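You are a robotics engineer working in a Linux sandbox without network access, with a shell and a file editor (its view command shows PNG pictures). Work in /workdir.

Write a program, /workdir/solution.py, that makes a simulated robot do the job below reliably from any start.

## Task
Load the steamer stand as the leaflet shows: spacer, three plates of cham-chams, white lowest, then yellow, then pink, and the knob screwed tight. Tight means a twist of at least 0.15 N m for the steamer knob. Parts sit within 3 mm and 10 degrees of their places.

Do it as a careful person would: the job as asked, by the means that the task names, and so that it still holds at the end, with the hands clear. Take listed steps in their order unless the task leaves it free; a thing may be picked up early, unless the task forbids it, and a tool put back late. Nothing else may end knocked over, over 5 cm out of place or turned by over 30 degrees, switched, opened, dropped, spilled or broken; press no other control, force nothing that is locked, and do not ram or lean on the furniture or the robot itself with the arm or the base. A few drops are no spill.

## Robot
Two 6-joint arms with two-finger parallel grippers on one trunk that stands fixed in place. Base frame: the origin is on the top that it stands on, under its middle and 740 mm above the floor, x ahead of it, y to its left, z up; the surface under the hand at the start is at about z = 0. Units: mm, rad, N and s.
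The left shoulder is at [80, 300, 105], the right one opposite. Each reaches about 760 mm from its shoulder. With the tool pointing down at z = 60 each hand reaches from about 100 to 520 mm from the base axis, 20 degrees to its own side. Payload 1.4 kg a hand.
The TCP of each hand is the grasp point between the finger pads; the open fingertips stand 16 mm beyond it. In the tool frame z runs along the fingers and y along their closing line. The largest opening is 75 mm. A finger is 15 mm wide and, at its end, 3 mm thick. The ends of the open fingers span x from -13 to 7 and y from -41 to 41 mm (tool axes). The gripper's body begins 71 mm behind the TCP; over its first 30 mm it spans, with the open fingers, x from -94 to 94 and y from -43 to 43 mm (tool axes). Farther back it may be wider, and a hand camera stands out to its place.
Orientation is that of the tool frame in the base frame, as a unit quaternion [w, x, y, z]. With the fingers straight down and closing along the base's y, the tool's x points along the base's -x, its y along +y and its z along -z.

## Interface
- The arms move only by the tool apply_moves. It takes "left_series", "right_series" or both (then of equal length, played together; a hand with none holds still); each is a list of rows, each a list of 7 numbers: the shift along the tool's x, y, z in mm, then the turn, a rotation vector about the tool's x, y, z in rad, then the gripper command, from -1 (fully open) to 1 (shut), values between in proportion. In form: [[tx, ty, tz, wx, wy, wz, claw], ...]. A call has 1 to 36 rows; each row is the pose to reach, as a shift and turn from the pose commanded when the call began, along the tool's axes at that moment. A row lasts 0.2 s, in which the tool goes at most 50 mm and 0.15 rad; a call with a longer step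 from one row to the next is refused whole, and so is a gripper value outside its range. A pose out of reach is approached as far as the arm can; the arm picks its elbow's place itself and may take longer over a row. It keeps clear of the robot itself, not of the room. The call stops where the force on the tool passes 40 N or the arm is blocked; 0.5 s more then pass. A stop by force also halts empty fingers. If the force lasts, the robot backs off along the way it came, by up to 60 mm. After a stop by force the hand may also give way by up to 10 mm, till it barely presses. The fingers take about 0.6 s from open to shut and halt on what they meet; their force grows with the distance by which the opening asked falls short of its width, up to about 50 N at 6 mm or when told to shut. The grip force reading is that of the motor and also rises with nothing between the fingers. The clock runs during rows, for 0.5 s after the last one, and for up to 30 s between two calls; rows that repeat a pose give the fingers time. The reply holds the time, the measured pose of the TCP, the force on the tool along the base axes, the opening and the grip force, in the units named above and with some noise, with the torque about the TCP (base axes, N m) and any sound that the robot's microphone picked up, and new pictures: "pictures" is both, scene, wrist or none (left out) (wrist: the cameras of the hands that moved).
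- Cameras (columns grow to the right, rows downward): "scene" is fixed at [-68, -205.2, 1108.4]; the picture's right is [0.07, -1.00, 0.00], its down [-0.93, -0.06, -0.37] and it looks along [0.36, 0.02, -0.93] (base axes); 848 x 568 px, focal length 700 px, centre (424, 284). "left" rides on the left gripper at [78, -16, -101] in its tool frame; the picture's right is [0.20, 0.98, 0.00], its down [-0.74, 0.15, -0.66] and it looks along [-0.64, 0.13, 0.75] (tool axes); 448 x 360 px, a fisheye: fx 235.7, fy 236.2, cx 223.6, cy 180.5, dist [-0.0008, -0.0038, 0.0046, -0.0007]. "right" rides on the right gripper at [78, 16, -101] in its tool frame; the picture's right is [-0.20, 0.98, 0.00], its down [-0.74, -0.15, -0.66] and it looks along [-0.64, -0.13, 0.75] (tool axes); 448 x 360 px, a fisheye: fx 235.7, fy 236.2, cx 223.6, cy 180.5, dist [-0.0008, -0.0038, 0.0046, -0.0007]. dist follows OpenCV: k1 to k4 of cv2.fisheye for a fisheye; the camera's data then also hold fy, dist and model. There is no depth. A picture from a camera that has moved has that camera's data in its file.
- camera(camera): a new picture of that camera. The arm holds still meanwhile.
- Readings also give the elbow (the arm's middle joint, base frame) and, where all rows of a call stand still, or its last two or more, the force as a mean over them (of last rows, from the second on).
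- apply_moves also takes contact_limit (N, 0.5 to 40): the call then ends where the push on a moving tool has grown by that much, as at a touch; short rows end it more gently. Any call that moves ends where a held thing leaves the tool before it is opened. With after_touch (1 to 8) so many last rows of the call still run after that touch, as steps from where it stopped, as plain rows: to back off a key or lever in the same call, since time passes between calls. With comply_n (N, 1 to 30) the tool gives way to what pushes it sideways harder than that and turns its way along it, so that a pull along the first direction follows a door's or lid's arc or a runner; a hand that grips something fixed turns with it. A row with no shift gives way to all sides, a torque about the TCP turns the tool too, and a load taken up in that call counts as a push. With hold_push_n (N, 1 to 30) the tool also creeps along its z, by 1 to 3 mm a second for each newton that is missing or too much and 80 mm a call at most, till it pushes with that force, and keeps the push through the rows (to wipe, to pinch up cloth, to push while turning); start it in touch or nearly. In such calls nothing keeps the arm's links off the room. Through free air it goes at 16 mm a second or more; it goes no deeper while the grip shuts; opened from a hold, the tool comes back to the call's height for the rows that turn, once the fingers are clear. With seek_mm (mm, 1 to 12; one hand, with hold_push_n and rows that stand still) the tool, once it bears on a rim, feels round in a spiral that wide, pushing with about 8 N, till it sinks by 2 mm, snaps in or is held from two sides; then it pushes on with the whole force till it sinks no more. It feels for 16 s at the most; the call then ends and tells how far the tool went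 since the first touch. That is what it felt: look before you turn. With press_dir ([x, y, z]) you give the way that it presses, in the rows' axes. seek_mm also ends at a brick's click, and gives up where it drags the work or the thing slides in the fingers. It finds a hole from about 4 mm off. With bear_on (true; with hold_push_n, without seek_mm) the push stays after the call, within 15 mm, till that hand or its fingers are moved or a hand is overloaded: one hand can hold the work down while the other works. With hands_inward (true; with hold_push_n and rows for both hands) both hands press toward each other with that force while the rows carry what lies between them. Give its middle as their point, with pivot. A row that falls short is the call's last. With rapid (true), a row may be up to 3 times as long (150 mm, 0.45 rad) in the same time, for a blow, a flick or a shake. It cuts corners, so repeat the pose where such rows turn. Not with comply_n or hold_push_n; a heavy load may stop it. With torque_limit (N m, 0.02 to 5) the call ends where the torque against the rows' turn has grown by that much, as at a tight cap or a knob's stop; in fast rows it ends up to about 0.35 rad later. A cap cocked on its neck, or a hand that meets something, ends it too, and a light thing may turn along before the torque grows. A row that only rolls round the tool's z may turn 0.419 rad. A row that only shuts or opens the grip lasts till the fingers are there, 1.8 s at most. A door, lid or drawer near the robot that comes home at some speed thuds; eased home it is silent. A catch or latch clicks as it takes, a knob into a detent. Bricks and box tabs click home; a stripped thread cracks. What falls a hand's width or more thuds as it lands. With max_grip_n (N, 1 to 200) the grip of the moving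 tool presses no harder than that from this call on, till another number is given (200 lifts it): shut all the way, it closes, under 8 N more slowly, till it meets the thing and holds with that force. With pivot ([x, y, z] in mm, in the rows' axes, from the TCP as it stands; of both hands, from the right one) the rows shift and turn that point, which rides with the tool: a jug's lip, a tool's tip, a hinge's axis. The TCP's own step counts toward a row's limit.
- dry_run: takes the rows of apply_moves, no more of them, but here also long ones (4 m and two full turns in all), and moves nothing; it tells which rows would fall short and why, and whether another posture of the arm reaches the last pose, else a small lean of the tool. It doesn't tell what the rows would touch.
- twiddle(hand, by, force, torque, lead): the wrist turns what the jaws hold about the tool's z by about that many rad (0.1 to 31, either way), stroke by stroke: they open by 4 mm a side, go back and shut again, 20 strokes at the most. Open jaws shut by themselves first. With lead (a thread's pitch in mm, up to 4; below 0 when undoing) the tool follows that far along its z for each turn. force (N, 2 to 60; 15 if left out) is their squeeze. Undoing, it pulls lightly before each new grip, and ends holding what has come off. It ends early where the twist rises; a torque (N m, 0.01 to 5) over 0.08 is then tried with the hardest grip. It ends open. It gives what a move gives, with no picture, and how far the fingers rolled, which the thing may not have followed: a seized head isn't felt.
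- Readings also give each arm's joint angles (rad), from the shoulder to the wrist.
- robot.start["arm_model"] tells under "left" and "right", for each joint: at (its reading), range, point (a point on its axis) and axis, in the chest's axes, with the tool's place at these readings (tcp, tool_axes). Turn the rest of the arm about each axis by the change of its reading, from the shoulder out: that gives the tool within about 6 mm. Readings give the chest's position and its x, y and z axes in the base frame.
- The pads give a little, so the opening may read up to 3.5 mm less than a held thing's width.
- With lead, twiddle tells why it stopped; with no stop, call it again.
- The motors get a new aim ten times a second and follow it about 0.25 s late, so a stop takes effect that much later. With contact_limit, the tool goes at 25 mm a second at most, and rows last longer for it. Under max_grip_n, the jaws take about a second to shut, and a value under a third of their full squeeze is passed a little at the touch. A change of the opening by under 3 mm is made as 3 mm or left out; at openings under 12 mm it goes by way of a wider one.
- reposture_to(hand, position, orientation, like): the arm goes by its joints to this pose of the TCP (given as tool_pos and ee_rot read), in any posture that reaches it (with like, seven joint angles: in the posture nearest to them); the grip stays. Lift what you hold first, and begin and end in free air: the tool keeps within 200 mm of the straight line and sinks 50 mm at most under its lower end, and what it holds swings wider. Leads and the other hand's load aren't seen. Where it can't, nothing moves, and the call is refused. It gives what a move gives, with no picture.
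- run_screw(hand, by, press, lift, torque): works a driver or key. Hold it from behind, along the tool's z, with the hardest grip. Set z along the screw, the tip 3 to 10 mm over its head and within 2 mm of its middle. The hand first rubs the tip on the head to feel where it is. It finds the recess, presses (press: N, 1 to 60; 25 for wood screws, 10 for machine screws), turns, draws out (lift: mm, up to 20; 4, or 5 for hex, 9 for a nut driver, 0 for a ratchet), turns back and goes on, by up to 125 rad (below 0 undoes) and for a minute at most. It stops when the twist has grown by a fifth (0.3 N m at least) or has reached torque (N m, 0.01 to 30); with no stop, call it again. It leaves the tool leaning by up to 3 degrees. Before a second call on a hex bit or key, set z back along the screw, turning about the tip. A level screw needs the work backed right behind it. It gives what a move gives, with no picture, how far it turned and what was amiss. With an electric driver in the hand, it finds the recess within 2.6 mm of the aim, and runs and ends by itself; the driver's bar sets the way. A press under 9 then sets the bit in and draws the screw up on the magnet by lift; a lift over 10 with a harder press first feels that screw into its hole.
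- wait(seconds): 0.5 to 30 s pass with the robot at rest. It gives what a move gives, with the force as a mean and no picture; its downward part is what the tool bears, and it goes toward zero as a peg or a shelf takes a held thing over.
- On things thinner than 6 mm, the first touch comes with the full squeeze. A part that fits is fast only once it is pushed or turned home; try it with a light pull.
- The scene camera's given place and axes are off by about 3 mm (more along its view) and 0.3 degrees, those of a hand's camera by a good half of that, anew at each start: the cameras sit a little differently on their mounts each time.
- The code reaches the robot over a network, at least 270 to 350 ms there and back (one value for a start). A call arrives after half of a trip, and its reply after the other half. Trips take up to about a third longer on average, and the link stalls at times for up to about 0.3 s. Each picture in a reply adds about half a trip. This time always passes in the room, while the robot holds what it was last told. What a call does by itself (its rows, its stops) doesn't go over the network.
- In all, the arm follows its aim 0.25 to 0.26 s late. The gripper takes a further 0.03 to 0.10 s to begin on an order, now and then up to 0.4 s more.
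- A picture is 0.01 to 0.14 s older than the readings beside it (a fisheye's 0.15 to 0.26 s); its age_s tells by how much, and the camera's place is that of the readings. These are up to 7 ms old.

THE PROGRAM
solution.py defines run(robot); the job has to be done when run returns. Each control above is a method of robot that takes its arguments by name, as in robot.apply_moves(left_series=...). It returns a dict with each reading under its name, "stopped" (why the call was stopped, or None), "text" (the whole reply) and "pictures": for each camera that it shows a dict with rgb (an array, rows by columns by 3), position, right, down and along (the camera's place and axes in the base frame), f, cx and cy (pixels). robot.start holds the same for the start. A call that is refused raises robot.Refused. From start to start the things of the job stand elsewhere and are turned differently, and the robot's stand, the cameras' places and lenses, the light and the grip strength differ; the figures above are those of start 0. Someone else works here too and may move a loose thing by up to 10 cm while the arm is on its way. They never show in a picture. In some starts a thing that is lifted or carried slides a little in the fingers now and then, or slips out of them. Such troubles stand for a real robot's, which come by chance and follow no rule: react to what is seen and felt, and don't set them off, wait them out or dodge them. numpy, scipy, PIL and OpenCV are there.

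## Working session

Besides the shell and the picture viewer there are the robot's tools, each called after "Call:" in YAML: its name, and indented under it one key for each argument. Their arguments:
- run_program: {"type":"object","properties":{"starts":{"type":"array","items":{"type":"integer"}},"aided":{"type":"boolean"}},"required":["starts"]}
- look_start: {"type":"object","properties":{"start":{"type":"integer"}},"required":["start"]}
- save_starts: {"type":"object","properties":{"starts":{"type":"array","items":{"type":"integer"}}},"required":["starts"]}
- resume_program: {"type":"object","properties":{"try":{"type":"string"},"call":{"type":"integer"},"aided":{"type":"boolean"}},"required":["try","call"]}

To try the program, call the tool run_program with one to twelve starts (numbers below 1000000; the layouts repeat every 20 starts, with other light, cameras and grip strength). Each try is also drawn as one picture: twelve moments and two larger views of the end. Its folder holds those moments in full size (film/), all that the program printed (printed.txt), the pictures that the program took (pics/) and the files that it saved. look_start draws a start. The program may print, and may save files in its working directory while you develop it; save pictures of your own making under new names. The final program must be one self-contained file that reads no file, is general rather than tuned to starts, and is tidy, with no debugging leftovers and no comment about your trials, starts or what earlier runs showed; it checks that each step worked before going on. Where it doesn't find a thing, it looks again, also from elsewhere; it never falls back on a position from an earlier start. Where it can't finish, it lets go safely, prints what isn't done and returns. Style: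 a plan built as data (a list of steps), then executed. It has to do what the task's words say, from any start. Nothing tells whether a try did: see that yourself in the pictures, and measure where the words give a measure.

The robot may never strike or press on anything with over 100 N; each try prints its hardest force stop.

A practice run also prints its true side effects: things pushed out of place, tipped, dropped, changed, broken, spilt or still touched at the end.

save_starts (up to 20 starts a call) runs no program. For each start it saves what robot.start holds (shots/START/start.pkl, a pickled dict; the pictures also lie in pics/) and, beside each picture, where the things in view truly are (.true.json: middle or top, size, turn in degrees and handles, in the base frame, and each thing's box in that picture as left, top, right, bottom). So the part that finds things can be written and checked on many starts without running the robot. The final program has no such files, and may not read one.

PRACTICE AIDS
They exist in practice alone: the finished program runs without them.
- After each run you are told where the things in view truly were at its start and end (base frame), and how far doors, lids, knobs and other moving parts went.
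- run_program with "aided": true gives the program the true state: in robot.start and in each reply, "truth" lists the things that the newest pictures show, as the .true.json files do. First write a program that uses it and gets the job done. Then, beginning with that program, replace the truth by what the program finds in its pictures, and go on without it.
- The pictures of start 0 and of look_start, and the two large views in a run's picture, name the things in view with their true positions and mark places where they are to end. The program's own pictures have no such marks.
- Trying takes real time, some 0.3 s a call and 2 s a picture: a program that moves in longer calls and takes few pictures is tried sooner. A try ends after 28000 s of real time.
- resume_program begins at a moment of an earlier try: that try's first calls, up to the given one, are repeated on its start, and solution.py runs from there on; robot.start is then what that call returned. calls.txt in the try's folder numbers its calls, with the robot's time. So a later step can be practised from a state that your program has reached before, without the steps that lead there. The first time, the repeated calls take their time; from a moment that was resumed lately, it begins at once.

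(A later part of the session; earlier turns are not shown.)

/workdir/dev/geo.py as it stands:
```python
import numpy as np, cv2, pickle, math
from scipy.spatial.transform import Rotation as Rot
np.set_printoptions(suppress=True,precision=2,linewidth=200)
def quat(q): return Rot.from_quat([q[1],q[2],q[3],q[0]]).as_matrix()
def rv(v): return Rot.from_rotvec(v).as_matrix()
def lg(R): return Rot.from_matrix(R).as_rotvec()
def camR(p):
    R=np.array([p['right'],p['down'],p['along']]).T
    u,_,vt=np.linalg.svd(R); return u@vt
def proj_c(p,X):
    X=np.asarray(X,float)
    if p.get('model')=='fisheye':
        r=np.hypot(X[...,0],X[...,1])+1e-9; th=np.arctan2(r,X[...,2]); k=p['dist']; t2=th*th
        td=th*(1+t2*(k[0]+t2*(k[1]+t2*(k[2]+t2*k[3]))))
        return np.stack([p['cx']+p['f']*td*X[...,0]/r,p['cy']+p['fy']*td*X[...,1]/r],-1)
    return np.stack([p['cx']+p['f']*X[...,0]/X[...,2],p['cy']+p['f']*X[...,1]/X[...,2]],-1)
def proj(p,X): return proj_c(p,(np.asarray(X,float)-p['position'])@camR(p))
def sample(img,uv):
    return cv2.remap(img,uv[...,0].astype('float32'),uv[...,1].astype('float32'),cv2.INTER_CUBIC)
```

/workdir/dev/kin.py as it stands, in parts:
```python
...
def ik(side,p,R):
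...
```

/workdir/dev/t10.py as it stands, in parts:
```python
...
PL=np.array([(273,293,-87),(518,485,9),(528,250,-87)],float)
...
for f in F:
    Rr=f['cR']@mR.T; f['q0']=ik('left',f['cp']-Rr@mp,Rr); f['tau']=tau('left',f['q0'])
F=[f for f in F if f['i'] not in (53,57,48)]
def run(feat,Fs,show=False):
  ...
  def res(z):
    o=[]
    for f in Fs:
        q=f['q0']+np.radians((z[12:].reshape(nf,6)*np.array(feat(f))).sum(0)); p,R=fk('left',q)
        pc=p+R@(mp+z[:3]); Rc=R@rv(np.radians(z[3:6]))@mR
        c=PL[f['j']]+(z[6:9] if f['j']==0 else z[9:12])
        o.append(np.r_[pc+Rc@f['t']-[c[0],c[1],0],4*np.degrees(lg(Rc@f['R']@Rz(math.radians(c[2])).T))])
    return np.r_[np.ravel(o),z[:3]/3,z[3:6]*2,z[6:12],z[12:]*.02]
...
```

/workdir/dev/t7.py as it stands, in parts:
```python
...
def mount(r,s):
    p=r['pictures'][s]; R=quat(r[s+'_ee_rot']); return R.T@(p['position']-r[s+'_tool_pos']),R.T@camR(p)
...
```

```bash
cd /workdir/dev; python3 - <<'EOF'
s=open('t10.py').read()
s=s.replace("f['q0']=ik('left',f['cp']-Rr@mp,Rr);","f['q0']=f['q']; p0,R0=fk('left',f['q']); f['lp']=R0.T@(f['cp']-p0); f['lR']=R0.T@f['cR'];")
s=s.replace("pc=p+R@(mp+z[:3]); Rc=R@rv(np.radians(z[3:6]))@mR","pc=p+R@(f['lp']+z[:3]); Rc=R@rv(np.radians(z[3:6]))@f['lR']")
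open('t10.py','w').write(s)
EOF
time python3 t10.py
```

```text
rms [2.93 1.51 2.33 0.23 0.67 0.23] mount [-1.79 -0.2   0.   -0.39 -0.19  0.  ] pl [ 4.69  1.41 -0.45  5.61 -0.39 -0.01]
[[-0.11 -0.54  0.91 -2.1  -0.63  4.78]]
rms [2.69 1.44 2.3  0.23 0.63 0.22] mount [-2.09  0.42  0.16 -0.19 -0.19 -0.03] pl [ 4.72  1.32 -0.63  4.75 -0.34 -0.24]
[[ -0.19  -1.27  -0.39  -2.31  -0.58   4.87]
 [  0.     0.05   0.36   0.02  -0.53 -12.02]]
rms [2.68 1.4  2.28 0.23 0.63 0.22] mount [-2.15  0.44  0.02 -0.17 -0.21 -0.03] pl [ 4.69  1.35 -0.64  4.7  -0.34 -0.26]
[[-0.19 -1.29 -0.45 -2.32 -0.56  4.89]
 [-0.    0.05  0.39 -0.26 -0.71 -0.07]
 [-0.    0.   -0.    0.11  0.04 -0.64]]
rms [2.59 1.   2.17 0.23 0.6  0.15] mount [-2.27  0.49 -0.82 -0.17 -0.17 -0.03] pl [ 4.82  1.44 -0.57  4.94 -0.37 -0.13]
[[-0.1  -1.29 -0.05 -2.52 -0.57  4.88]
 [-0.    0.05  0.33 -0.07 -0.64 -6.44]
 [-0.15 -0.08 -0.05 -0.06 -0.02 -0.07]]
rms [2.74 1.29 1.79 0.22 0.59 0.22] mount [-2.03  0.48 -0.76 -0.17 -0.24 -0.03] pl [ 5.98  0.99 -0.75  4.89 -0.28 -0.27]
[[ -0.32  -3.05   2.48  -2.28  -0.56   4.94]
 [  0.     0.48  -0.22   0.14  -1.91 -12.09]
 [ -0.48  -3.79  -0.45  -0.23  -0.66  -0.03]]
rms [2.57 0.97 2.15 0.22 0.6  0.15] mount [-2.3   0.52 -0.93 -0.14 -0.19 -0.03] pl [ 4.83  1.43 -0.6   4.84 -0.36 -0.15]
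[[-0.1  -1.31 -0.14 -2.53 -0.56  4.9 ]
 [-0.    0.05  0.36 -0.4  -0.43 -0.45]
 [-0.15 -0.08 -0.05 -0.07 -0.01 -0.07]
 [-0.    0.   -0.    0.13 -0.04 -0.3 ]]
 0 0 [ -18.   -5.   24.   80.   21. -113.] [ 0.    3.74  4.5  -0.21 -0.16 -0.  ] [-0.04 -0.52  0.17  0.13  0.08 -0.11] [0 0 0 0 0 0]
 1 0 [ 27. -15.  35.  75. -23. 103.] [ 0.    2.53  4.58 -0.12  0.19 -0.  ] [-0.79 -0.13 -0.66  0.19  0.05 -0.02] [ 1 -1  1 -1 -1  1]
 2 0 [  5. -35.  49.  49.  -5.  16.] [ 0.    0.75  5.36  0.63  0.03 -0.  ] [-0.36 -0.08 -2.22  0.   -0.03  0.14] [-1 -1  1 -1  1 -1]
 3 0 [-6. -1. 23. 69. -4. 63.] [ 0.    4.48  4.65 -0.03  0.02  0.  ] [ 0.52 -0.15  0.02 -0.15 -0.34  0.08] [-1  1 -1  1  1  1]
 4 0 [-12.   5.  19.  72.   4.  53.] [ 0.    5.24  4.49 -0.16 -0.06  0.  ] [-0.04  0.62  0.65  0.04 -0.15 -0.03] [-1  1 -1  1  1 -1]
 5 0 [-4.  0. 20. 77.  4. 10.] [ 0.    4.51  4.5  -0.2  -0.04 -0.  ] [-0.58 -0.09  0.16  0.04  0.18 -0.04] [ 1 -1  1  1  1 -1]
 6 0 [ -3. -13.  29.  67.   4.   2.] [ 0.    3.06  4.9   0.18 -0.04 -0.  ] [-0.71  0.12 -0.84 -0.07  0.21 -0.07] [ 1 -1  1 -1 -1 -1]
 7 0 [ 3. -4. 29. 68. -3. 84.] [ 0.    3.98  4.56 -0.08  0.01  0.  ] [ 0.64  0.4   0.51  0.17 -0.42  0.14] [ 1  1  1  1 -1  1]
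 8 0 [  6.  -6.  27.  69. -12.  78.] [ 0.    3.86  4.66 -0.02  0.08  0.  ] [-0.26 -0.71 -0.4  -0.04 -0.17  0.  ] [ 1 -1 -1  1 -1 -1]
 9 0 [ 12.   5.  13.  87. -19. 115.] [ 0.    5.07  4.35 -0.36  0.14  0.  ] [-1.   -0.27  1.21 -0.05  0.21  0.09] [ 1  1 -1  1 -1  1]
10 0 [-8. -3. 10. 87.  2. 87.] [ 0.    4.22  4.58 -0.12 -0.04  0.  ] [ 0.26  0.93  0.44  0.22  0.14 -0.  ] [-1 -1 -1 -1  1 -1]
11 0 [ -3.   0.  13.  88.  -5. 111.] [ 0.    4.47  4.47 -0.26  0.02  0.  ] [ 0.43 -0.07  1.03 -0.01  0.04 -0.32] [ 1  1  1  1 -1  1]
12 0 [-24.   8.  19.  74.  22.  48.] [ 0.    5.38  4.3  -0.3  -0.2  -0.  ] [-0.38  0.4   1.48 -0.14  0.01 -0.11] [-1  1  1 -1  1 -1]
13 0 [-15. -31.  34.  63.  17.   9.] [ 0.    0.97  5.2   0.56 -0.14 -0.01] [ 0.99  0.25 -1.41 -0.03 -0.03  0.05] [ 1 -1  1 -1 -1 -1]
14 0 [-13.  -2.  19.  68.  18.  10.] [ 0.    4.51  4.85  0.13 -0.16 -0.01] [ 0.22 -0.18 -0.47  0.02 -0.08 -0.  ] [ 1  1 -1  1  1  1]
15 0 [  0. -23.  35.  60.  -1.  51.] [ 0.    1.98  5.16  0.44 -0.01 -0.01] [-0.46 -0.09 -1.49 -0.11  0.05  0.04] [ 1 -1  1 -1 -1  1]
16 0 [-17.   1.  21.  73.  19.  46.] [ 0.    4.67  4.53 -0.15 -0.18 -0.  ] [ 0.15  0.24  0.62 -0.14 -0.17 -0.05] [-1  1 -1  1  1 -1]
17 0 [ -6.   1.  17.  75.  20. -46.] [ 0.    4.73  4.65 -0.07 -0.16 -0.01] [ 0.18  0.4  -0.64  0.11  0.19  0.05] [ 1 -1 -1  1  1 -1]
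18 0 [-23.  -9.  10.  87.  24. -30.] [ 0.    3.42  4.63  0.02 -0.2  -0.01] [ 1.59 -0.25 -0.12 -0.23  0.12 -0.03] [-1 -1 -1  1  1  1]
19 0 [-31. -11.  31.  80.  22. 104.] [ 0.    2.87  4.48 -0.22 -0.21  0.01] [ 0.22  1.01  0.28 -0.07 -0.    0.21] [-1 -1  1 -1 -1  1]
20 2 [-18.  58. -67.  87.  26. -16.] [ 0.   11.49  4.63  0.28 -0.21 -0.01] [-1.22  0.45 -3.25  0.13  0.82  0.52] [ 1  1 -1  1  1 -1]
21 2 [-12.  37. -29.  57.  10.  25.] [ 0.   10.18  5.28  0.58 -0.09 -0.01] [ 0.04  0.18 -0.37 -0.08  0.09 -0.01] [ 1 -1  1 -1 -1  1]
22 2 [-12.  52. -66.  88.   9.  31.] [ 0.   10.95  4.56  0.38 -0.09 -0.01] [-11.64   2.99  -3.23   0.6    2.74  -0.54] [-1  1 -1  1 -1  1]
23 2 [-10.  47. -47.  72.   5.  36.] [ 0.   10.93  5.03  0.46 -0.06 -0.01] [ 5.58 -0.97  4.14 -0.25 -0.74 -0.02] [ 1 -1  1 -1 -1  1]
24 2 [-10.  59. -73.  88.   4.  45.] [ 0.   11.49  4.56  0.41 -0.05 -0.01] [-0.5  -0.66 -2.01  0.1   0.35 -0.28] [ 1  1 -1  1 -1  1]
25 2 [-18.  40. -33.  66.  23. -13.] [ 0.   10.28  5.08  0.38 -0.19 -0.01] [ 0.23 -0.36  0.25  0.03  0.13 -0.05] [-1 -1  1 -1  1 -1]
26 2 [-23.  32. -35.  78.  24. -16.] [ 0.    9.19  4.88  0.35 -0.2  -0.01] [ 1.5  -0.16  0.93 -0.09 -0.03  0.01] [-1 -1 -1  1  1 -1]
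27 2 [-16.  59. -71.  87.  22.  -9.] [ 0.   11.6   4.61  0.35 -0.18 -0.01] [-7.71  3.51 -9.72  0.74  2.39  0.02] [ 1  1 -1  1 -1  1]
28 2 [-16.  50. -62.  86.  17.   9.] [ 0.   10.88  4.63  0.36 -0.15 -0.01] [ 3.01 -0.27  2.24 -0.    0.01  0.04] [-1 -1  1 -1 -1  1]
29 2 [-12.  38. -49.  81.   4.  38.] [ 0.    9.73  4.78  0.49 -0.05 -0.01] [ 2.56  0.11  1.63 -0.09  0.05  0.01] [ 1 -1  1 -1 -1  1]
30 2 [-13.  59. -63.  77.  16.   8.] [ 0.   11.83  4.89  0.4  -0.14 -0.01] [ 2.24 -0.04  1.82  0.02  0.06 -0.07] [-1  1 -1 -1  1 -1]
31 2 [-28.  48. -42.  76.  46. -68.] [ 0.   10.94  4.86  0.17 -0.36 -0.  ] [ 0.25 -1.2   0.22  0.02  0.05 -0.09] [-1 -1  1 -1  1 -1]
32 2 [-17.  45. -47.  71.  21.  -3.] [ 0.   10.75  5.04  0.5  -0.17 -0.01] [ 0.74 -0.31  0.04 -0.06  0.15  0.01] [ 1 -1 -1 -1 -1  1]
33 2 [-15.  61. -72.  82.  26. -23.] [ 0.   11.8   4.71  0.44 -0.21 -0.01] [-1.4   1.56 -5.33  0.62  1.    0.07] [ 1  1 -1  1  1 -1]
34 2 [-14.  21. -14.  57.  11.  22.] [ 0.    8.17  5.31  0.62 -0.09 -0.01] [-0.3   0.23 -0.27 -0.06  0.06  0.04] [ 1 -1  1 -1 -1  1]
35 2 [-14.  44. -39.  69.  16.  13.] [ 0.   10.68  5.03  0.35 -0.14 -0.01] [ 1.13  0.89  1.17  0.05 -0.02  0.04] [-1  1 -1  1  1 -1]
36 2 [-15.  19. -15.  57.  11.  19.] [ 0.    7.98  5.33  0.67 -0.1  -0.01] [ 0.03  1.65 -0.13 -0.04  0.18  0.19] [-1 -1  1 -1 -1  1]
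37 2 [-15.  34. -31.  62.  12.  19.] [ 0.    9.79  5.24  0.6  -0.1  -0.01] [ 1.06 -0.03  1.05 -0.07 -0.12  0.07] [ 1  1 -1  1  1  0]
38 2 [-14.  37. -26.  49.  16.   9.] [ 0.   10.34  5.4   0.68 -0.13 -0.01] [ 0.08 -0.06  0.67 -0.01 -0.08  0.04] [ 1  1  1 -1  1 -1]
39 2 [-11.  45. -57.  87.   4.  52.] [ 0.   10.31  4.6   0.36 -0.05 -0.01] [ 3.36 -0.36  2.82 -0.16 -0.15  0.02] [ 1  1 -1  1 -1  1]
40 2 [-37.   9.  26.  26.  10.  20.] [ 0.    6.39  5.09  0.68 -0.09 -0.01] [-3.44 -1.07 -1.53 -0.38  0.16 -0.08] [-1 -1  1 -1  1 -1]
43 2 [-43.  10.  18.  33.  15.   7.] [ 0.    6.62  5.26  0.67 -0.12 -0.01] [-2.59  0.16 -0.46 -0.01  0.06 -0.11] [ 1 -1  1 -1 -1 -1]
44 2 [-36.  14.  -2.  65.   3.  39.] [ 0.    6.94  5.04  0.32 -0.04 -0.  ] [-0.61 -0.58  0.71 -0.22  0.19  0.  ] [ 1  1 -1  1 -1  1]
45 2 [-42.  36. -20.  68.  20.  -3.] [ 0.    9.62  4.85  0.13 -0.18 -0.01] [-0.69 -2.46 -0.2  -0.5  -0.02  0.07] [-1  1 -1  1  1 -1]
60 0 [-32.  -4.  18.  77.  17.  14.] [ 0.    4.15  4.68 -0.05 -0.16 -0.01] [ 1.7  -0.55  0.01 -0.32 -0.   -0.1 ] [ 1 -1  1  1  1 -1]
real	0m11.794s
user	0m13.982s
sys	0m0.056s
```

```bash
cd /workdir/dev; cat > t11.py <<'EOF'
from t10 import *
f0=None
for f in F:
    if f['i']<60: continue
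    c=PL[f['j']]; Rc=Rz(math.radians(c[2]))@f['R'].T; pc=np.array([c[0],c[1],0])-Rc@f['t']
    Rt=Rc@mR.T; pt=pc-Rt@mp; Rr=f['cR']@mR.T; pr=f['cp']-Rr@mp
    qt=ik('left',pt,Rt); qr=ik('left',pr,Rr)
    if f0 is None: f0=(qt,qr,pt,pr)
    print(f['i'],np.degrees(qr-f0[1]),np.degrees(qt-qr-f0[0]+f0[1]),pr-f0[3],pt-pr-f0[2]+f0[3])
EOF
python3 t11.py
```

```text
60 [0. 0. 0. 0. 0. 0.] [0. 0. 0. 0. 0. 0.] [0. 0. 0.] [0. 0. 0.]
61 [ 0.07  0.01  0.   -0.01  0.   -0.08] [ 0.01 -0.04  0.02  0.01  0.02  0.02] [ 0.07  0.18 -0.08] [-0.06  0.19  0.08]
62 [ 0.2   0.3   0.09 -0.1   0.11 -0.24] [-0.08 -0.19 -0.03  0.02 -0.02  0.04] [ 0.42  0.76 -1.33] [-0.16 -0.29  0.72]
63 [ 0.17  0.32  0.07 -0.11  0.1  -0.21] [ 0.01 -0.11  0.02  0.01  0.03 -0.01] [ 0.5   0.55 -1.33] [-0.11  0.18  0.31]
64 [ 0.16  1.04 -0.36 -0.07  0.1  -0.41] [ 0.06 -0.24  0.31 -0.09 -0.    0.01] [ 2.06 -0.64 -2.19] [-0.85  0.8  -0.36]
65 [ 0.03  1.01 -0.37 -0.09  0.1  -0.48] [ 0.16  0.    0.02 -0.01  0.03 -0.  ] [ 1.96 -1.2  -2.08] [ 0.14  0.66 -0.05]
66 [ 0.07  1.   -0.36 -0.13  0.1  -0.46] [ 0.11  0.02  0.    0.03  0.04 -0.03] [ 2.11 -1.09 -2.14] [-0.02  0.55  0.  ]
67 [ 0.17  0.89 -0.2  -0.13  0.11 -0.44] [ 0.04 -0.08  0.07  0.    0.01 -0.01] [ 1.67 -0.33 -2.3 ] [-0.25  0.34  0.03]
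68 [ 0.27  0.37  0.07 -0.12  0.11 -0.38] [-0.04  0.01  0.01  0.03  0.02 -0.1 ] [ 0.61  0.82 -1.51] [-0.21 -0.04 -0.07]
69 [ 0.34  0.06  0.26 -0.02  0.1  -0.37] [ 0.01 -0.07  0.03 -0.02  0.01 -0.09] [-0.47  1.79 -1.11] [-0.05  0.13  0.08]
70 [ 0.29  0.08  0.26 -0.04  0.1  -0.39] [ 0.07 -0.06  0.    0.01  0.01 -0.04] [-0.46  1.55 -1.19] [0.   0.36 0.18]
71 [ 0.35  0.08  0.24 -0.03  0.1  -0.35] [ 0.04 -0.04 -0.01  0.03  0.01 -0.06] [-0.36  1.78 -1.09] [-0.02  0.23  0.17]
72 [ 0.63  0.13  0.11  0.01  0.11 -0.12] [-0.   -0.08  0.06 -0.   -0.01 -0.07] [ 0.42  2.68 -0.73] [-0.24  0.12 -0.02]
73 [ 0.79  0.16  0.06 -0.01  0.11  0.03] [ 0.04 -0.12  0.09 -0.   -0.01 -0.03] [ 0.9   3.21 -0.65] [-0.29  0.37  0.03]
74 [ 1.14  0.2  -0.08 -0.02  0.1   0.5 ] [ 0.05 -0.04  0.05  0.02 -0.02 -0.01] [ 2.02  4.36 -0.19] [-0.14  0.31 -0.05]
75 [ 1.12  0.21 -0.09 -0.02  0.09  0.48] [ 0.06 -0.06  0.09  0.   -0.    0.  ] [ 2.02  4.26 -0.19] [-0.16  0.41 -0.1 ]
76 [ 1.    0.2  -0.07 -0.05  0.09  0.47] [ 0.18 -0.06  0.05  0.05 -0.01  0.02] [ 1.91  3.77 -0.26] [-0.05  0.89  0.04]
77 [ 0.87  0.14  0.07 -0.08  0.1   0.4 ] [ 0.31  0.01 -0.09  0.09 -0.02  0.06] [ 1.37  3.51 -0.58] [0.45 1.13 0.36]
78 [ 0.39  0.14 -0.01  0.01  0.09 -0.18] [ 0.33 -0.01  0.01 -0.    0.03  0.02] [ 0.54  1.48 -0.37] [0.41 1.35 0.03]
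79 [-0.08  0.14  0.17 -0.04  0.11 -0.71] [ 0.36  0.07 -0.1   0.08 -0.02  0.07] [-0.68 -0.15 -1.12] [0.49 1.27 0.17]
80 [ 0.2   0.14  0.09  0.02  0.11 -0.52] [ 0.08  0.02  0.01  0.   -0.03  0.02] [-0.22  0.93 -0.78] [ 0.04  0.31 -0.13]
81 [ 0.19  0.14  0.08  0.14  0.11 -0.52] [ 0.06  0.05  0.02 -0.04  0.01 -0.04] [-0.57  1.1  -0.61] [ 0.16  0.2  -0.28]
82 [ 0.23  0.16 -0.18  0.3   0.1  -0.47] [ 0.01 -0.04  0.04 -0.05  0.04 -0.09] [-0.2   1.01  0.36] [ 0.05  0.11 -0.05]
83 [ 0.2   0.22 -0.47  0.48  0.1  -0.49] [-0.   -0.09  0.04 -0.03  0.07 -0.08] [0.17 0.65 1.33] [-0.01  0.17  0.19]
84 [-0.03  0.38 -1.08  1.05  0.09 -0.65] [ 0.32 -0.08 -0.04  0.04 -0.01  0.06] [ 0.05 -0.39  3.44] [0.31 1.21 0.44]
85 [ 0.14  0.39 -1.06  0.93  0.1  -0.6 ] [ 0.18 -0.09 -0.07  0.14 -0.03  0.06] [0.59 0.02 3.24] [-0.08  0.81  0.63]
86 [ 0.13  0.36 -0.77  0.87  0.09 -0.6 ] [ 0.12 -0.12  0.07  0.02  0.04 -0.02] [-0.2   0.47  2.28] [-0.18  0.76  0.14]
87 [ 0.23  0.34 -0.4   0.65  0.1  -0.5 ] [ 0.07 -0.   -0.15  0.12 -0.02 -0.01] [-0.52  1.23  0.88] [0.17 0.18 0.6 ]
88 [ 0.29  0.36  0.02  0.2   0.11 -0.43] [-0.01  0.02 -0.02  0.07  0.03 -0.11] [-0.34  1.44 -1.04] [-0.18  0.13  0.05]
89 [ 0.49  0.25  0.4  -0.15  0.11 -0.26] [ 0.    0.08 -0.03  0.05  0.05 -0.13] [-0.18  2.37 -2.29] [-0.02  0.14 -0.14]
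90 [ 0.37  0.24  0.38  0.01  0.12 -0.27] [ 0.08  0.01  0.07 -0.07  0.08 -0.17] [-0.8   2.24 -2.06] [ 0.14  0.48 -0.33]
```

```bash
cd /workdir
mkdir -p dev/src; cat > dev/src/a_kin.py <<'EOF'
import itertools
import math

import cv2
import numpy as np
from scipy.ndimage import map_coordinates
from scipy.optimize import least_squares
from scipy.spatial.transform import Rotation

rad = math.radians
norm = np.linalg.norm
UP = np.array([0.0, 0.0, 1.0])


# ---------------------------------------------------------------- poses

def rot(vector):
    return cv2.Rodrigues(np.asarray(vector, float))[0]


def rotvec(matrix):
    return Rotation.from_matrix(matrix).as_rotvec()


def pose(position=(0, 0, 0), axes=np.eye(3)):
    T = np.eye(4)
    T[:3, :3], T[:3, 3] = axes, position
    return T


def inverse(T):
    return pose(-T[:3, :3].T @ T[:3, 3], T[:3, :3].T)


def carry(T, points):
    return np.asarray(points, float) @ T[:3, :3].T + T[:3, 3]


def shifted(T, by):
    return pose(T[:3, 3] + by, T[:3, :3])


def upright(position, yaw=0.0):
    return pose(position, rot(UP * yaw))


def turned(T, point, vector):
    """T turned by a rotation vector about a point."""
    R = rot(vector)
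    return pose(point + R @ (T[:3, 3] - point), R @ T[:3, :3])


def between(A, B, share):
    turn = rotvec(B[:3, :3] @ A[:3, :3].T)
    return pose(A[:3, 3] + share * (B[:3, 3] - A[:3, 3]), rot(turn * share) @ A[:3, :3])


def yaw_of(T):
    return math.atan2(T[1, 0], T[0, 0])


def lean_of(T):
    return math.acos(min(1.0, T[2, 2]))


def wrap(angle, period=2 * math.pi):
    return (angle + period / 2) % period - period / 2


def flat(angle):
    return np.array([math.cos(angle), math.sin(angle), 0.0])


def gap(a, b):
    return math.hypot(a[0] - b[0], a[1] - b[1])


def hand_axes(heading, tilt, bank=0.0):
    """Fingers down, tipped toward `heading` by `tilt`; the closing line dips by `bank`."""
    return rot(UP * heading) @ rot([bank, 0, 0]) @ rot([0, -tilt, 0]) @ np.diag([-1.0, 1.0, -1.0])


# ---------------------------------------------------------------- the arm's geometry

FOOT = {"left": np.array([60.0, 300.0, 105.0]), "right": np.array([60.0, -300.0, 105.0])}
LINKS = np.array([[20, 0, 0], [0, 0, 264], [245, 0, 60], [73.9, 0, 0], [0, 0, 0], [166.4, 0, -44]])
AXES = np.array([[0, 0, 1], [0, 1, 0], [0, 1, 0], [0, 1, 0], [0, 0, 1], [1, 0, 0]], float)
FLANGE = np.array([[0, 0, 1], [0, 1, 0], [-1, 0, 0]], float)
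LOWEST = np.array([-2.5, -1.45, -1.02, -1.49, -1.49, -2.02])
HIGHEST = np.array([2.5, 2.0, 1.40, 1.515, 1.49, 2.02])


def chain(side, q):
    """The tool's pose, and each joint's place and axis."""
    p, R, places, axes = FOOT[side], np.eye(3), [], []
    for axis, link, angle in zip(AXES, LINKS, q):
        places.append(p)
        axes.append(R @ axis)
        R = R @ rot(axis * angle)
        p = p + R @ link
    return pose(p, R @ FLANGE), np.array(places), np.array(axes)


def joints_for(side, T):
    """Joint angles with the elbow up, or None where the arm is too short."""
    wrist = T[:3, 3] - LINKS[5, 0] * T[:3, 2] + LINKS[5, 2] * T[:3, 0] - FOOT[side]
    swing = math.atan2(wrist[1], wrist[0])
    M = rot(-UP * swing) @ T[:3, :3] @ FLANGE.T
    pitch = wrap(math.atan2(-M[2, 0], M[0, 0]) - math.pi / 2) + math.pi / 2
    out = math.hypot(wrist[0], wrist[1]) - LINKS[0, 0] - LINKS[3, 0] * math.cos(pitch)
    high = wrist[2] + LINKS[3, 0] * math.sin(pitch)
    upper, fore, span = LINKS[1, 2], norm(LINKS[2]), math.hypot(out, high)
    if not 30 < span < upper + fore:
        return None
    shoulder = math.atan2(out, high) - math.acos((upper**2 + span**2 - fore**2) / (2 * upper * span))
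    elbow = (math.pi - math.acos((upper**2 + fore**2 - span**2) / (2 * upper * fore))
             - math.atan2(LINKS[2, 0], LINKS[2, 2]))
    return np.array([swing, shoulder, elbow, pitch - shoulder - elbow,
                     math.asin(np.clip(M[1, 0], -1, 1)), math.atan2(-M[1, 2], M[1, 1])])


def gravity_torques(side, q, load):
    """What each joint bears (N m), with `load` kg at the tool."""
    T, places, axes = chain(side, q)
    masses = np.array([0, 1.47, 0.98, 0.47, 0.40, 0.55, load])
    centres = np.array([places[0], (places[1] + places[2]) / 2, (places[2] + places[3]) / 2,
                        0.3 * places[3] + 0.7 * places[4], places[4] + 15 * T[:3, 2],
                        places[4] + 85 * T[:3, 2] + 4 * T[:3, 0], T[:3, 3]])
    beyond = np.cumsum(masses[::-1])[::-1][:6, None]
    moment = np.cumsum((masses[:, None] * centres)[::-1], axis=0)[::-1][:6] - beyond * places
    return 9.81e-3 * (axes[:, 1] * moment[:, 0] - axes[:, 0] * moment[:, 1])
EOF
cat > dev/base2.py <<'EOF'
import pickle
np.set_printoptions(suppress=True,precision=2,linewidth=200)
LOG=[]
def read_joints(side,r):
    a=r[side+'_joint angles']; s=-1 if side=='left' else 1
    return np.array([s*a[0],a[1],a[3]-np.pi/2,a[4],-s*(a[5]-np.pi/2),s*a[6]])
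def read_pose(side,r):
    w,x,y,z=r[side+'_ee_rot']; return pose(r[side+'_tool_pos'],Rotation.from_quat([x,y,z,w]).as_matrix())
def okq(q,m=0): return q is not None and (q>LOWEST+m).all() and (q<HIGHEST-m).all()
class Arm0:
    def __init__(s,robot,side):
        s.r=robot; s.side=side; s.last=robot.start; s.T=read_pose(side,robot.start); s.g=-1
    def jpath(s,T):
        a=joints_for(s.side,s.T); b=joints_for(s.side,T)
        n=int(max(1,np.abs(b-a).sum()/.2,norm(T[:3,3]-s.T[:3,3])/30))+1
        while True:
            P=[chain(s.side,a+(b-a)*k/n)[0] for k in range(n+1)]
            if all(norm(x[:3,3]-y[:3,3])<40 and norm(rotvec(x[:3,:3].T@y[:3,:3]))<.14 for x,y in zip(P,P[1:])): return P[1:]
            n+=2
    def line(s,T,v=20):
        n=int(max(norm(T[:3,3]-s.T[:3,3])/v,norm(rotvec(T[:3,:3].T@s.T[:3,:3]))/.12))+1
        return [between(s.T,T,k/n) for k in range(1,n+1)]
    def play(s,P,g=None,hold=1,tag='',quiet=True,**kw):
        if g is not None: s.g=g
        P=P+[P[-1]]*hold
        while P:
            c,P=P[:36],P[36:]; I=inverse(s.T)
            rows=[[*map(float,(I@x)[:3,3]),*map(float,rotvec((I@x)[:3,:3])),float(s.g)] for x in c]
            k2=dict(kw)
            if P: k2.pop('pictures',None)
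            r=s.last=s.r.apply_moves(**{s.side+'_series':rows},**k2); s.T=c[-1]
            extra=[x for x in r['text'].split('\n') if not x.startswith(('left_','right_','chest','time','left joints','right joints','truth','pictures','stops so'))]
            LOG.append(dict(side=s.side,T=s.T.copy(),r=r,tag=tag,path=c))
            M=read_pose(s.side,r)
            if not quiet or extra: print(len(LOG),tag,s.side,'t',r['time'],'cmd',s.T[:3,3],'err',M[:3,3]-s.T[:3,3],np.degrees(rotvec(M[:3,:3]@s.T[:3,:3].T)),'F',r.get(s.side+'_mean force',r[s.side+'_wrist_force']),'op',r[s.side+'_opening'],r[s.side+'_gripper_force'],extra)
            if r['stopped'] or 'out of reach' in r['text']: s.T=M; break
        return r
    def cam(s,tag='',c=None):
        r=s.r.camera(camera=c or s.side); LOG.append(dict(side=s.side,r={**s.last,**r},tag=tag,cam=True)); return r
def dump(robot):
    pickle.dump(dict(start=robot.start,log=LOG),open('log.pkl','wb'))
def things(robot,name): return [t for t in robot.start['truth'] if t['name']==name]
EOF
cat > dev/e4.py <<'EOF'
def run(robot):
    L=Arm0(robot,'left'); rng=np.random.default_rng(0)
    plates=[np.array(t['centre']) for t in things(robot,'steamer plate')]
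    stand=np.array(things(robot,'steamer stand')[0]['centre'])
    body=np.array([[0,0,16],[85,-16,-110],[40,-8,-110],[-94,60,-50],[-94,-60,-50],[0,70,-50],[0,-70,-50],[0,40,16],[0,-40,16],[-44,0,-55],[0,0,-55],[-94,0,-55],[-44,60,-50],[-44,-60,-50],[0,45,-20],[0,-45,-20]])
    def clear(T):
        X=carry(T,body)
        return all((x[2]>58 and (gap(x,stand)>45 or x[2]>185) and (x[0]<640 if x[1]>200 else x[0]<540) and gap(x,FOOT['left'])>110) for x in X)
    def tryview(c,dist,tilts,yaws,dip,tag):
        az=math.atan2(c[1]-300,c[0]-60)
        R=hand_axes(az+rad(rng.uniform(-yaws,yaws)),rad(rng.uniform(*tilts)))
        d=rot(R@np.array([.13,1,0])*rng.uniform(*dip))@R@np.array([-.64,.13,.75])
        T=pose(c-d*rng.uniform(*dist)-R@np.array([78,-16,-101]),R)
        if not okq(joints_for('left',T),.03) or not clear(T): return 0
        P=L.jpath(T)
        if not all(clear(x) for x in P): return 0
        L.play(P,hold=2,tag=tag); L.cam(tag); return 1
    try:
        L.play(L.jpath(pose([330,300,215],hand_axes(0,rad(30)))))
        for c,n,a in [(plates[0],14,((140,300),(-5,35),100,(.05,.4))),(plates[2],14,((140,300),(-5,45),100,(.05,.4))),(plates[1],8,((140,300),(-5,45),100,(.05,.4)))]:
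            k=0
            for _ in range(5000):
                k+=tryview(c,*a,'plate')
                if k>=n: break
        L.play(L.jpath(pose([330,300,215],hand_axes(0,rad(30)))))
        for z,n,a in [(70,8,((180,260),(10,35),70,(.0,.4))),(160,12,((70,130),(8,35),70,(.0,.6)))]:
            k=0
            for _ in range(20000):
                k+=tryview(np.r_[stand[:2],z],*a,'stand')
                if k>=n: break
    finally:
        dump(robot)
EOF
cat dev/src/a_kin.py dev/base2.py dev/e4.py > solution.py
```

```text
(no output)
```

Call:
run_program:
  starts: [5,6]
  aided: true

```text
start 5: the program ran to its end; ended at 174 s after 90 calls; force stops 0; side effects: none; picture: runs/006_start5/film.png
truly, at the start (base frame, mm): steamer stand middle [359.0, 69.0, 84.0], turned -86.0 degrees; spacer sleeve middle [338.0, 192.0, 12.0], turned -127.0 degrees; steamer plate middle [229.0, 271.0, 20.0], turned -91.0 degrees; white cham-cham middle [406.0, -46.0, 10.0], turned 8.0 degrees; white cham-cham middle [171.0, 13.0, 10.0], turned 32.0 degrees; white cham-cham middle [300.0, -134.0, 22.0], turned -139.0 degrees; white cham-cham middle [510.0, -155.0, 10.0], turned 104.0 degrees; steamer plate middle [471.0, 510.0, 20.0], turned 52.0 degrees; yellow cham-cham middle [406.0, -145.0, 22.0], turned -19.0 degrees; yellow cham-cham middle [495.0, -241.0, 10.0], turned 93.0 degrees; yellow cham-cham middle [496.0, 38.0, 10.0], turned -105.0 degrees; yellow cham-cham middle [502.0, -89.0, 12.0], turned -12.0 degrees; steamer plate middle [453.0, 276.0, 20.0], turned -89.0 degrees; pink cham-cham middle [310.0, -44.0, 10.0], turned 39.0 degrees; pink cham-cham middle [220.0, -236.0, 10.0], turned 62.0 degrees; pink cham-cham middle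 [195.0, -105.0, 10.0], turned -90.0 degrees
truly, at the end (base frame, mm): steamer stand middle [359.0, 69.0, 84.0], turned -86.0 degrees; spacer sleeve middle [338.0, 192.0, 12.0], turned -127.0 degrees; steamer plate middle [229.0, 271.0, 20.0], turned -91.0 degrees; white cham-cham middle [406.0, -46.0, 10.0], turned 8.0 degrees; white cham-cham middle [171.0, 13.0, 10.0], turned 32.0 degrees; white cham-cham middle [300.0, -134.0, 22.0], turned -139.0 degrees; white cham-cham middle [510.0, -155.0, 10.0], turned 104.0 degrees; steamer plate middle [471.0, 510.0, 20.0], turned 52.0 degrees; yellow cham-cham middle [406.0, -145.0, 22.0], turned -19.0 degrees; yellow cham-cham middle [495.0, -241.0, 10.0], turned 93.0 degrees; yellow cham-cham middle [496.0, 38.0, 10.0], turned -105.0 degrees; yellow cham-cham middle [502.0, -89.0, 12.0], turned -12.0 degrees; steamer plate middle [453.0, 276.0, 20.0], turned -89.0 degrees; pink cham-cham middle [310.0, -44.0, 10.0], turned 39.0 degrees; pink cham-cham middle [220.0, -236.0, 10.0], turned 62.0 degrees; pink cham-cham middle [195.0, -105.0, 10.0], turned -90.0 degrees

start 6: the program ran to its end; ended at 191 s after 90 calls; force stops 0; side effects: none; picture: runs/006_start6/film.png
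truly, at the start (base frame, mm): steamer stand middle [331.0, 65.0, 84.0], turned 175.0 degrees; spacer sleeve middle [199.0, 115.0, 12.0], turned -5.0 degrees; steamer plate middle [262.0, 272.0, 20.0], turned -32.0 degrees; white cham-cham middle [198.0, -17.0, 10.0], turned 0.0 degrees; white cham-cham middle [252.0, -329.0, 10.0], turned -17.0 degrees; white cham-cham middle [514.0, -286.0, 10.0], turned -106.0 degrees; steamer plate middle [419.0, 518.0, 20.0], turned -91.0 degrees; yellow cham-cham middle [456.0, -128.0, 22.0], turned -30.0 degrees; yellow cham-cham middle [279.0, -156.0, 22.0], turned 106.0 degrees; yellow cham-cham middle [218.0, 54.0, 10.0], turned 127.0 degrees; yellow cham-cham middle [455.0, -29.0, 10.0], turned 178.0 degrees; steamer plate middle [530.0, 283.0, 20.0], turned -138.0 degrees; pink cham-cham middle [390.0, -149.0, 22.0], turned -34.0 degrees; pink cham-cham middle [506.0, -196.0, 10.0], turned 77.0 degrees; pink cham-cham middle [260.0, -45.0, 12.0], turned -1.0 degrees; pink cham-cham middle [203.0, -91.0, 10.0], turned 70.0 degrees
truly, at the end (base frame, mm): steamer stand middle [331.0, 65.0, 84.0], turned 175.0 degrees; spacer sleeve middle [199.0, 115.0, 12.0], turned -5.0 degrees; steamer plate middle [262.0, 272.0, 20.0], turned -32.0 degrees; white cham-cham middle [198.0, -17.0, 10.0], turned 0.0 degrees; white cham-cham middle [252.0, -329.0, 10.0], turned -17.0 degrees; white cham-cham middle [514.0, -286.0, 10.0], turned -106.0 degrees; white cham-cham middle [206.0, -211.0, 10.0], turned 38.0 degrees; steamer plate middle [419.0, 518.0, 20.0], turned -91.0 degrees; yellow cham-cham middle [456.0, -128.0, 22.0], turned -30.0 degrees; yellow cham-cham middle [279.0, -156.0, 22.0], turned 106.0 degrees; yellow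 cham-cham middle [218.0, 54.0, 10.0], turned 127.0 degrees; yellow cham-cham middle [455.0, -29.0, 10.0], turned 178.0 degrees; steamer plate middle [530.0, 283.0, 20.0], turned -138.0 degrees; pink cham-cham middle [390.0, -149.0, 22.0], turned -34.0 degrees; pink cham-cham middle [506.0, -196.0, 10.0], turned 77.0 degrees; pink cham-cham middle [260.0, -45.0, 12.0], turned -1.0 degrees
```

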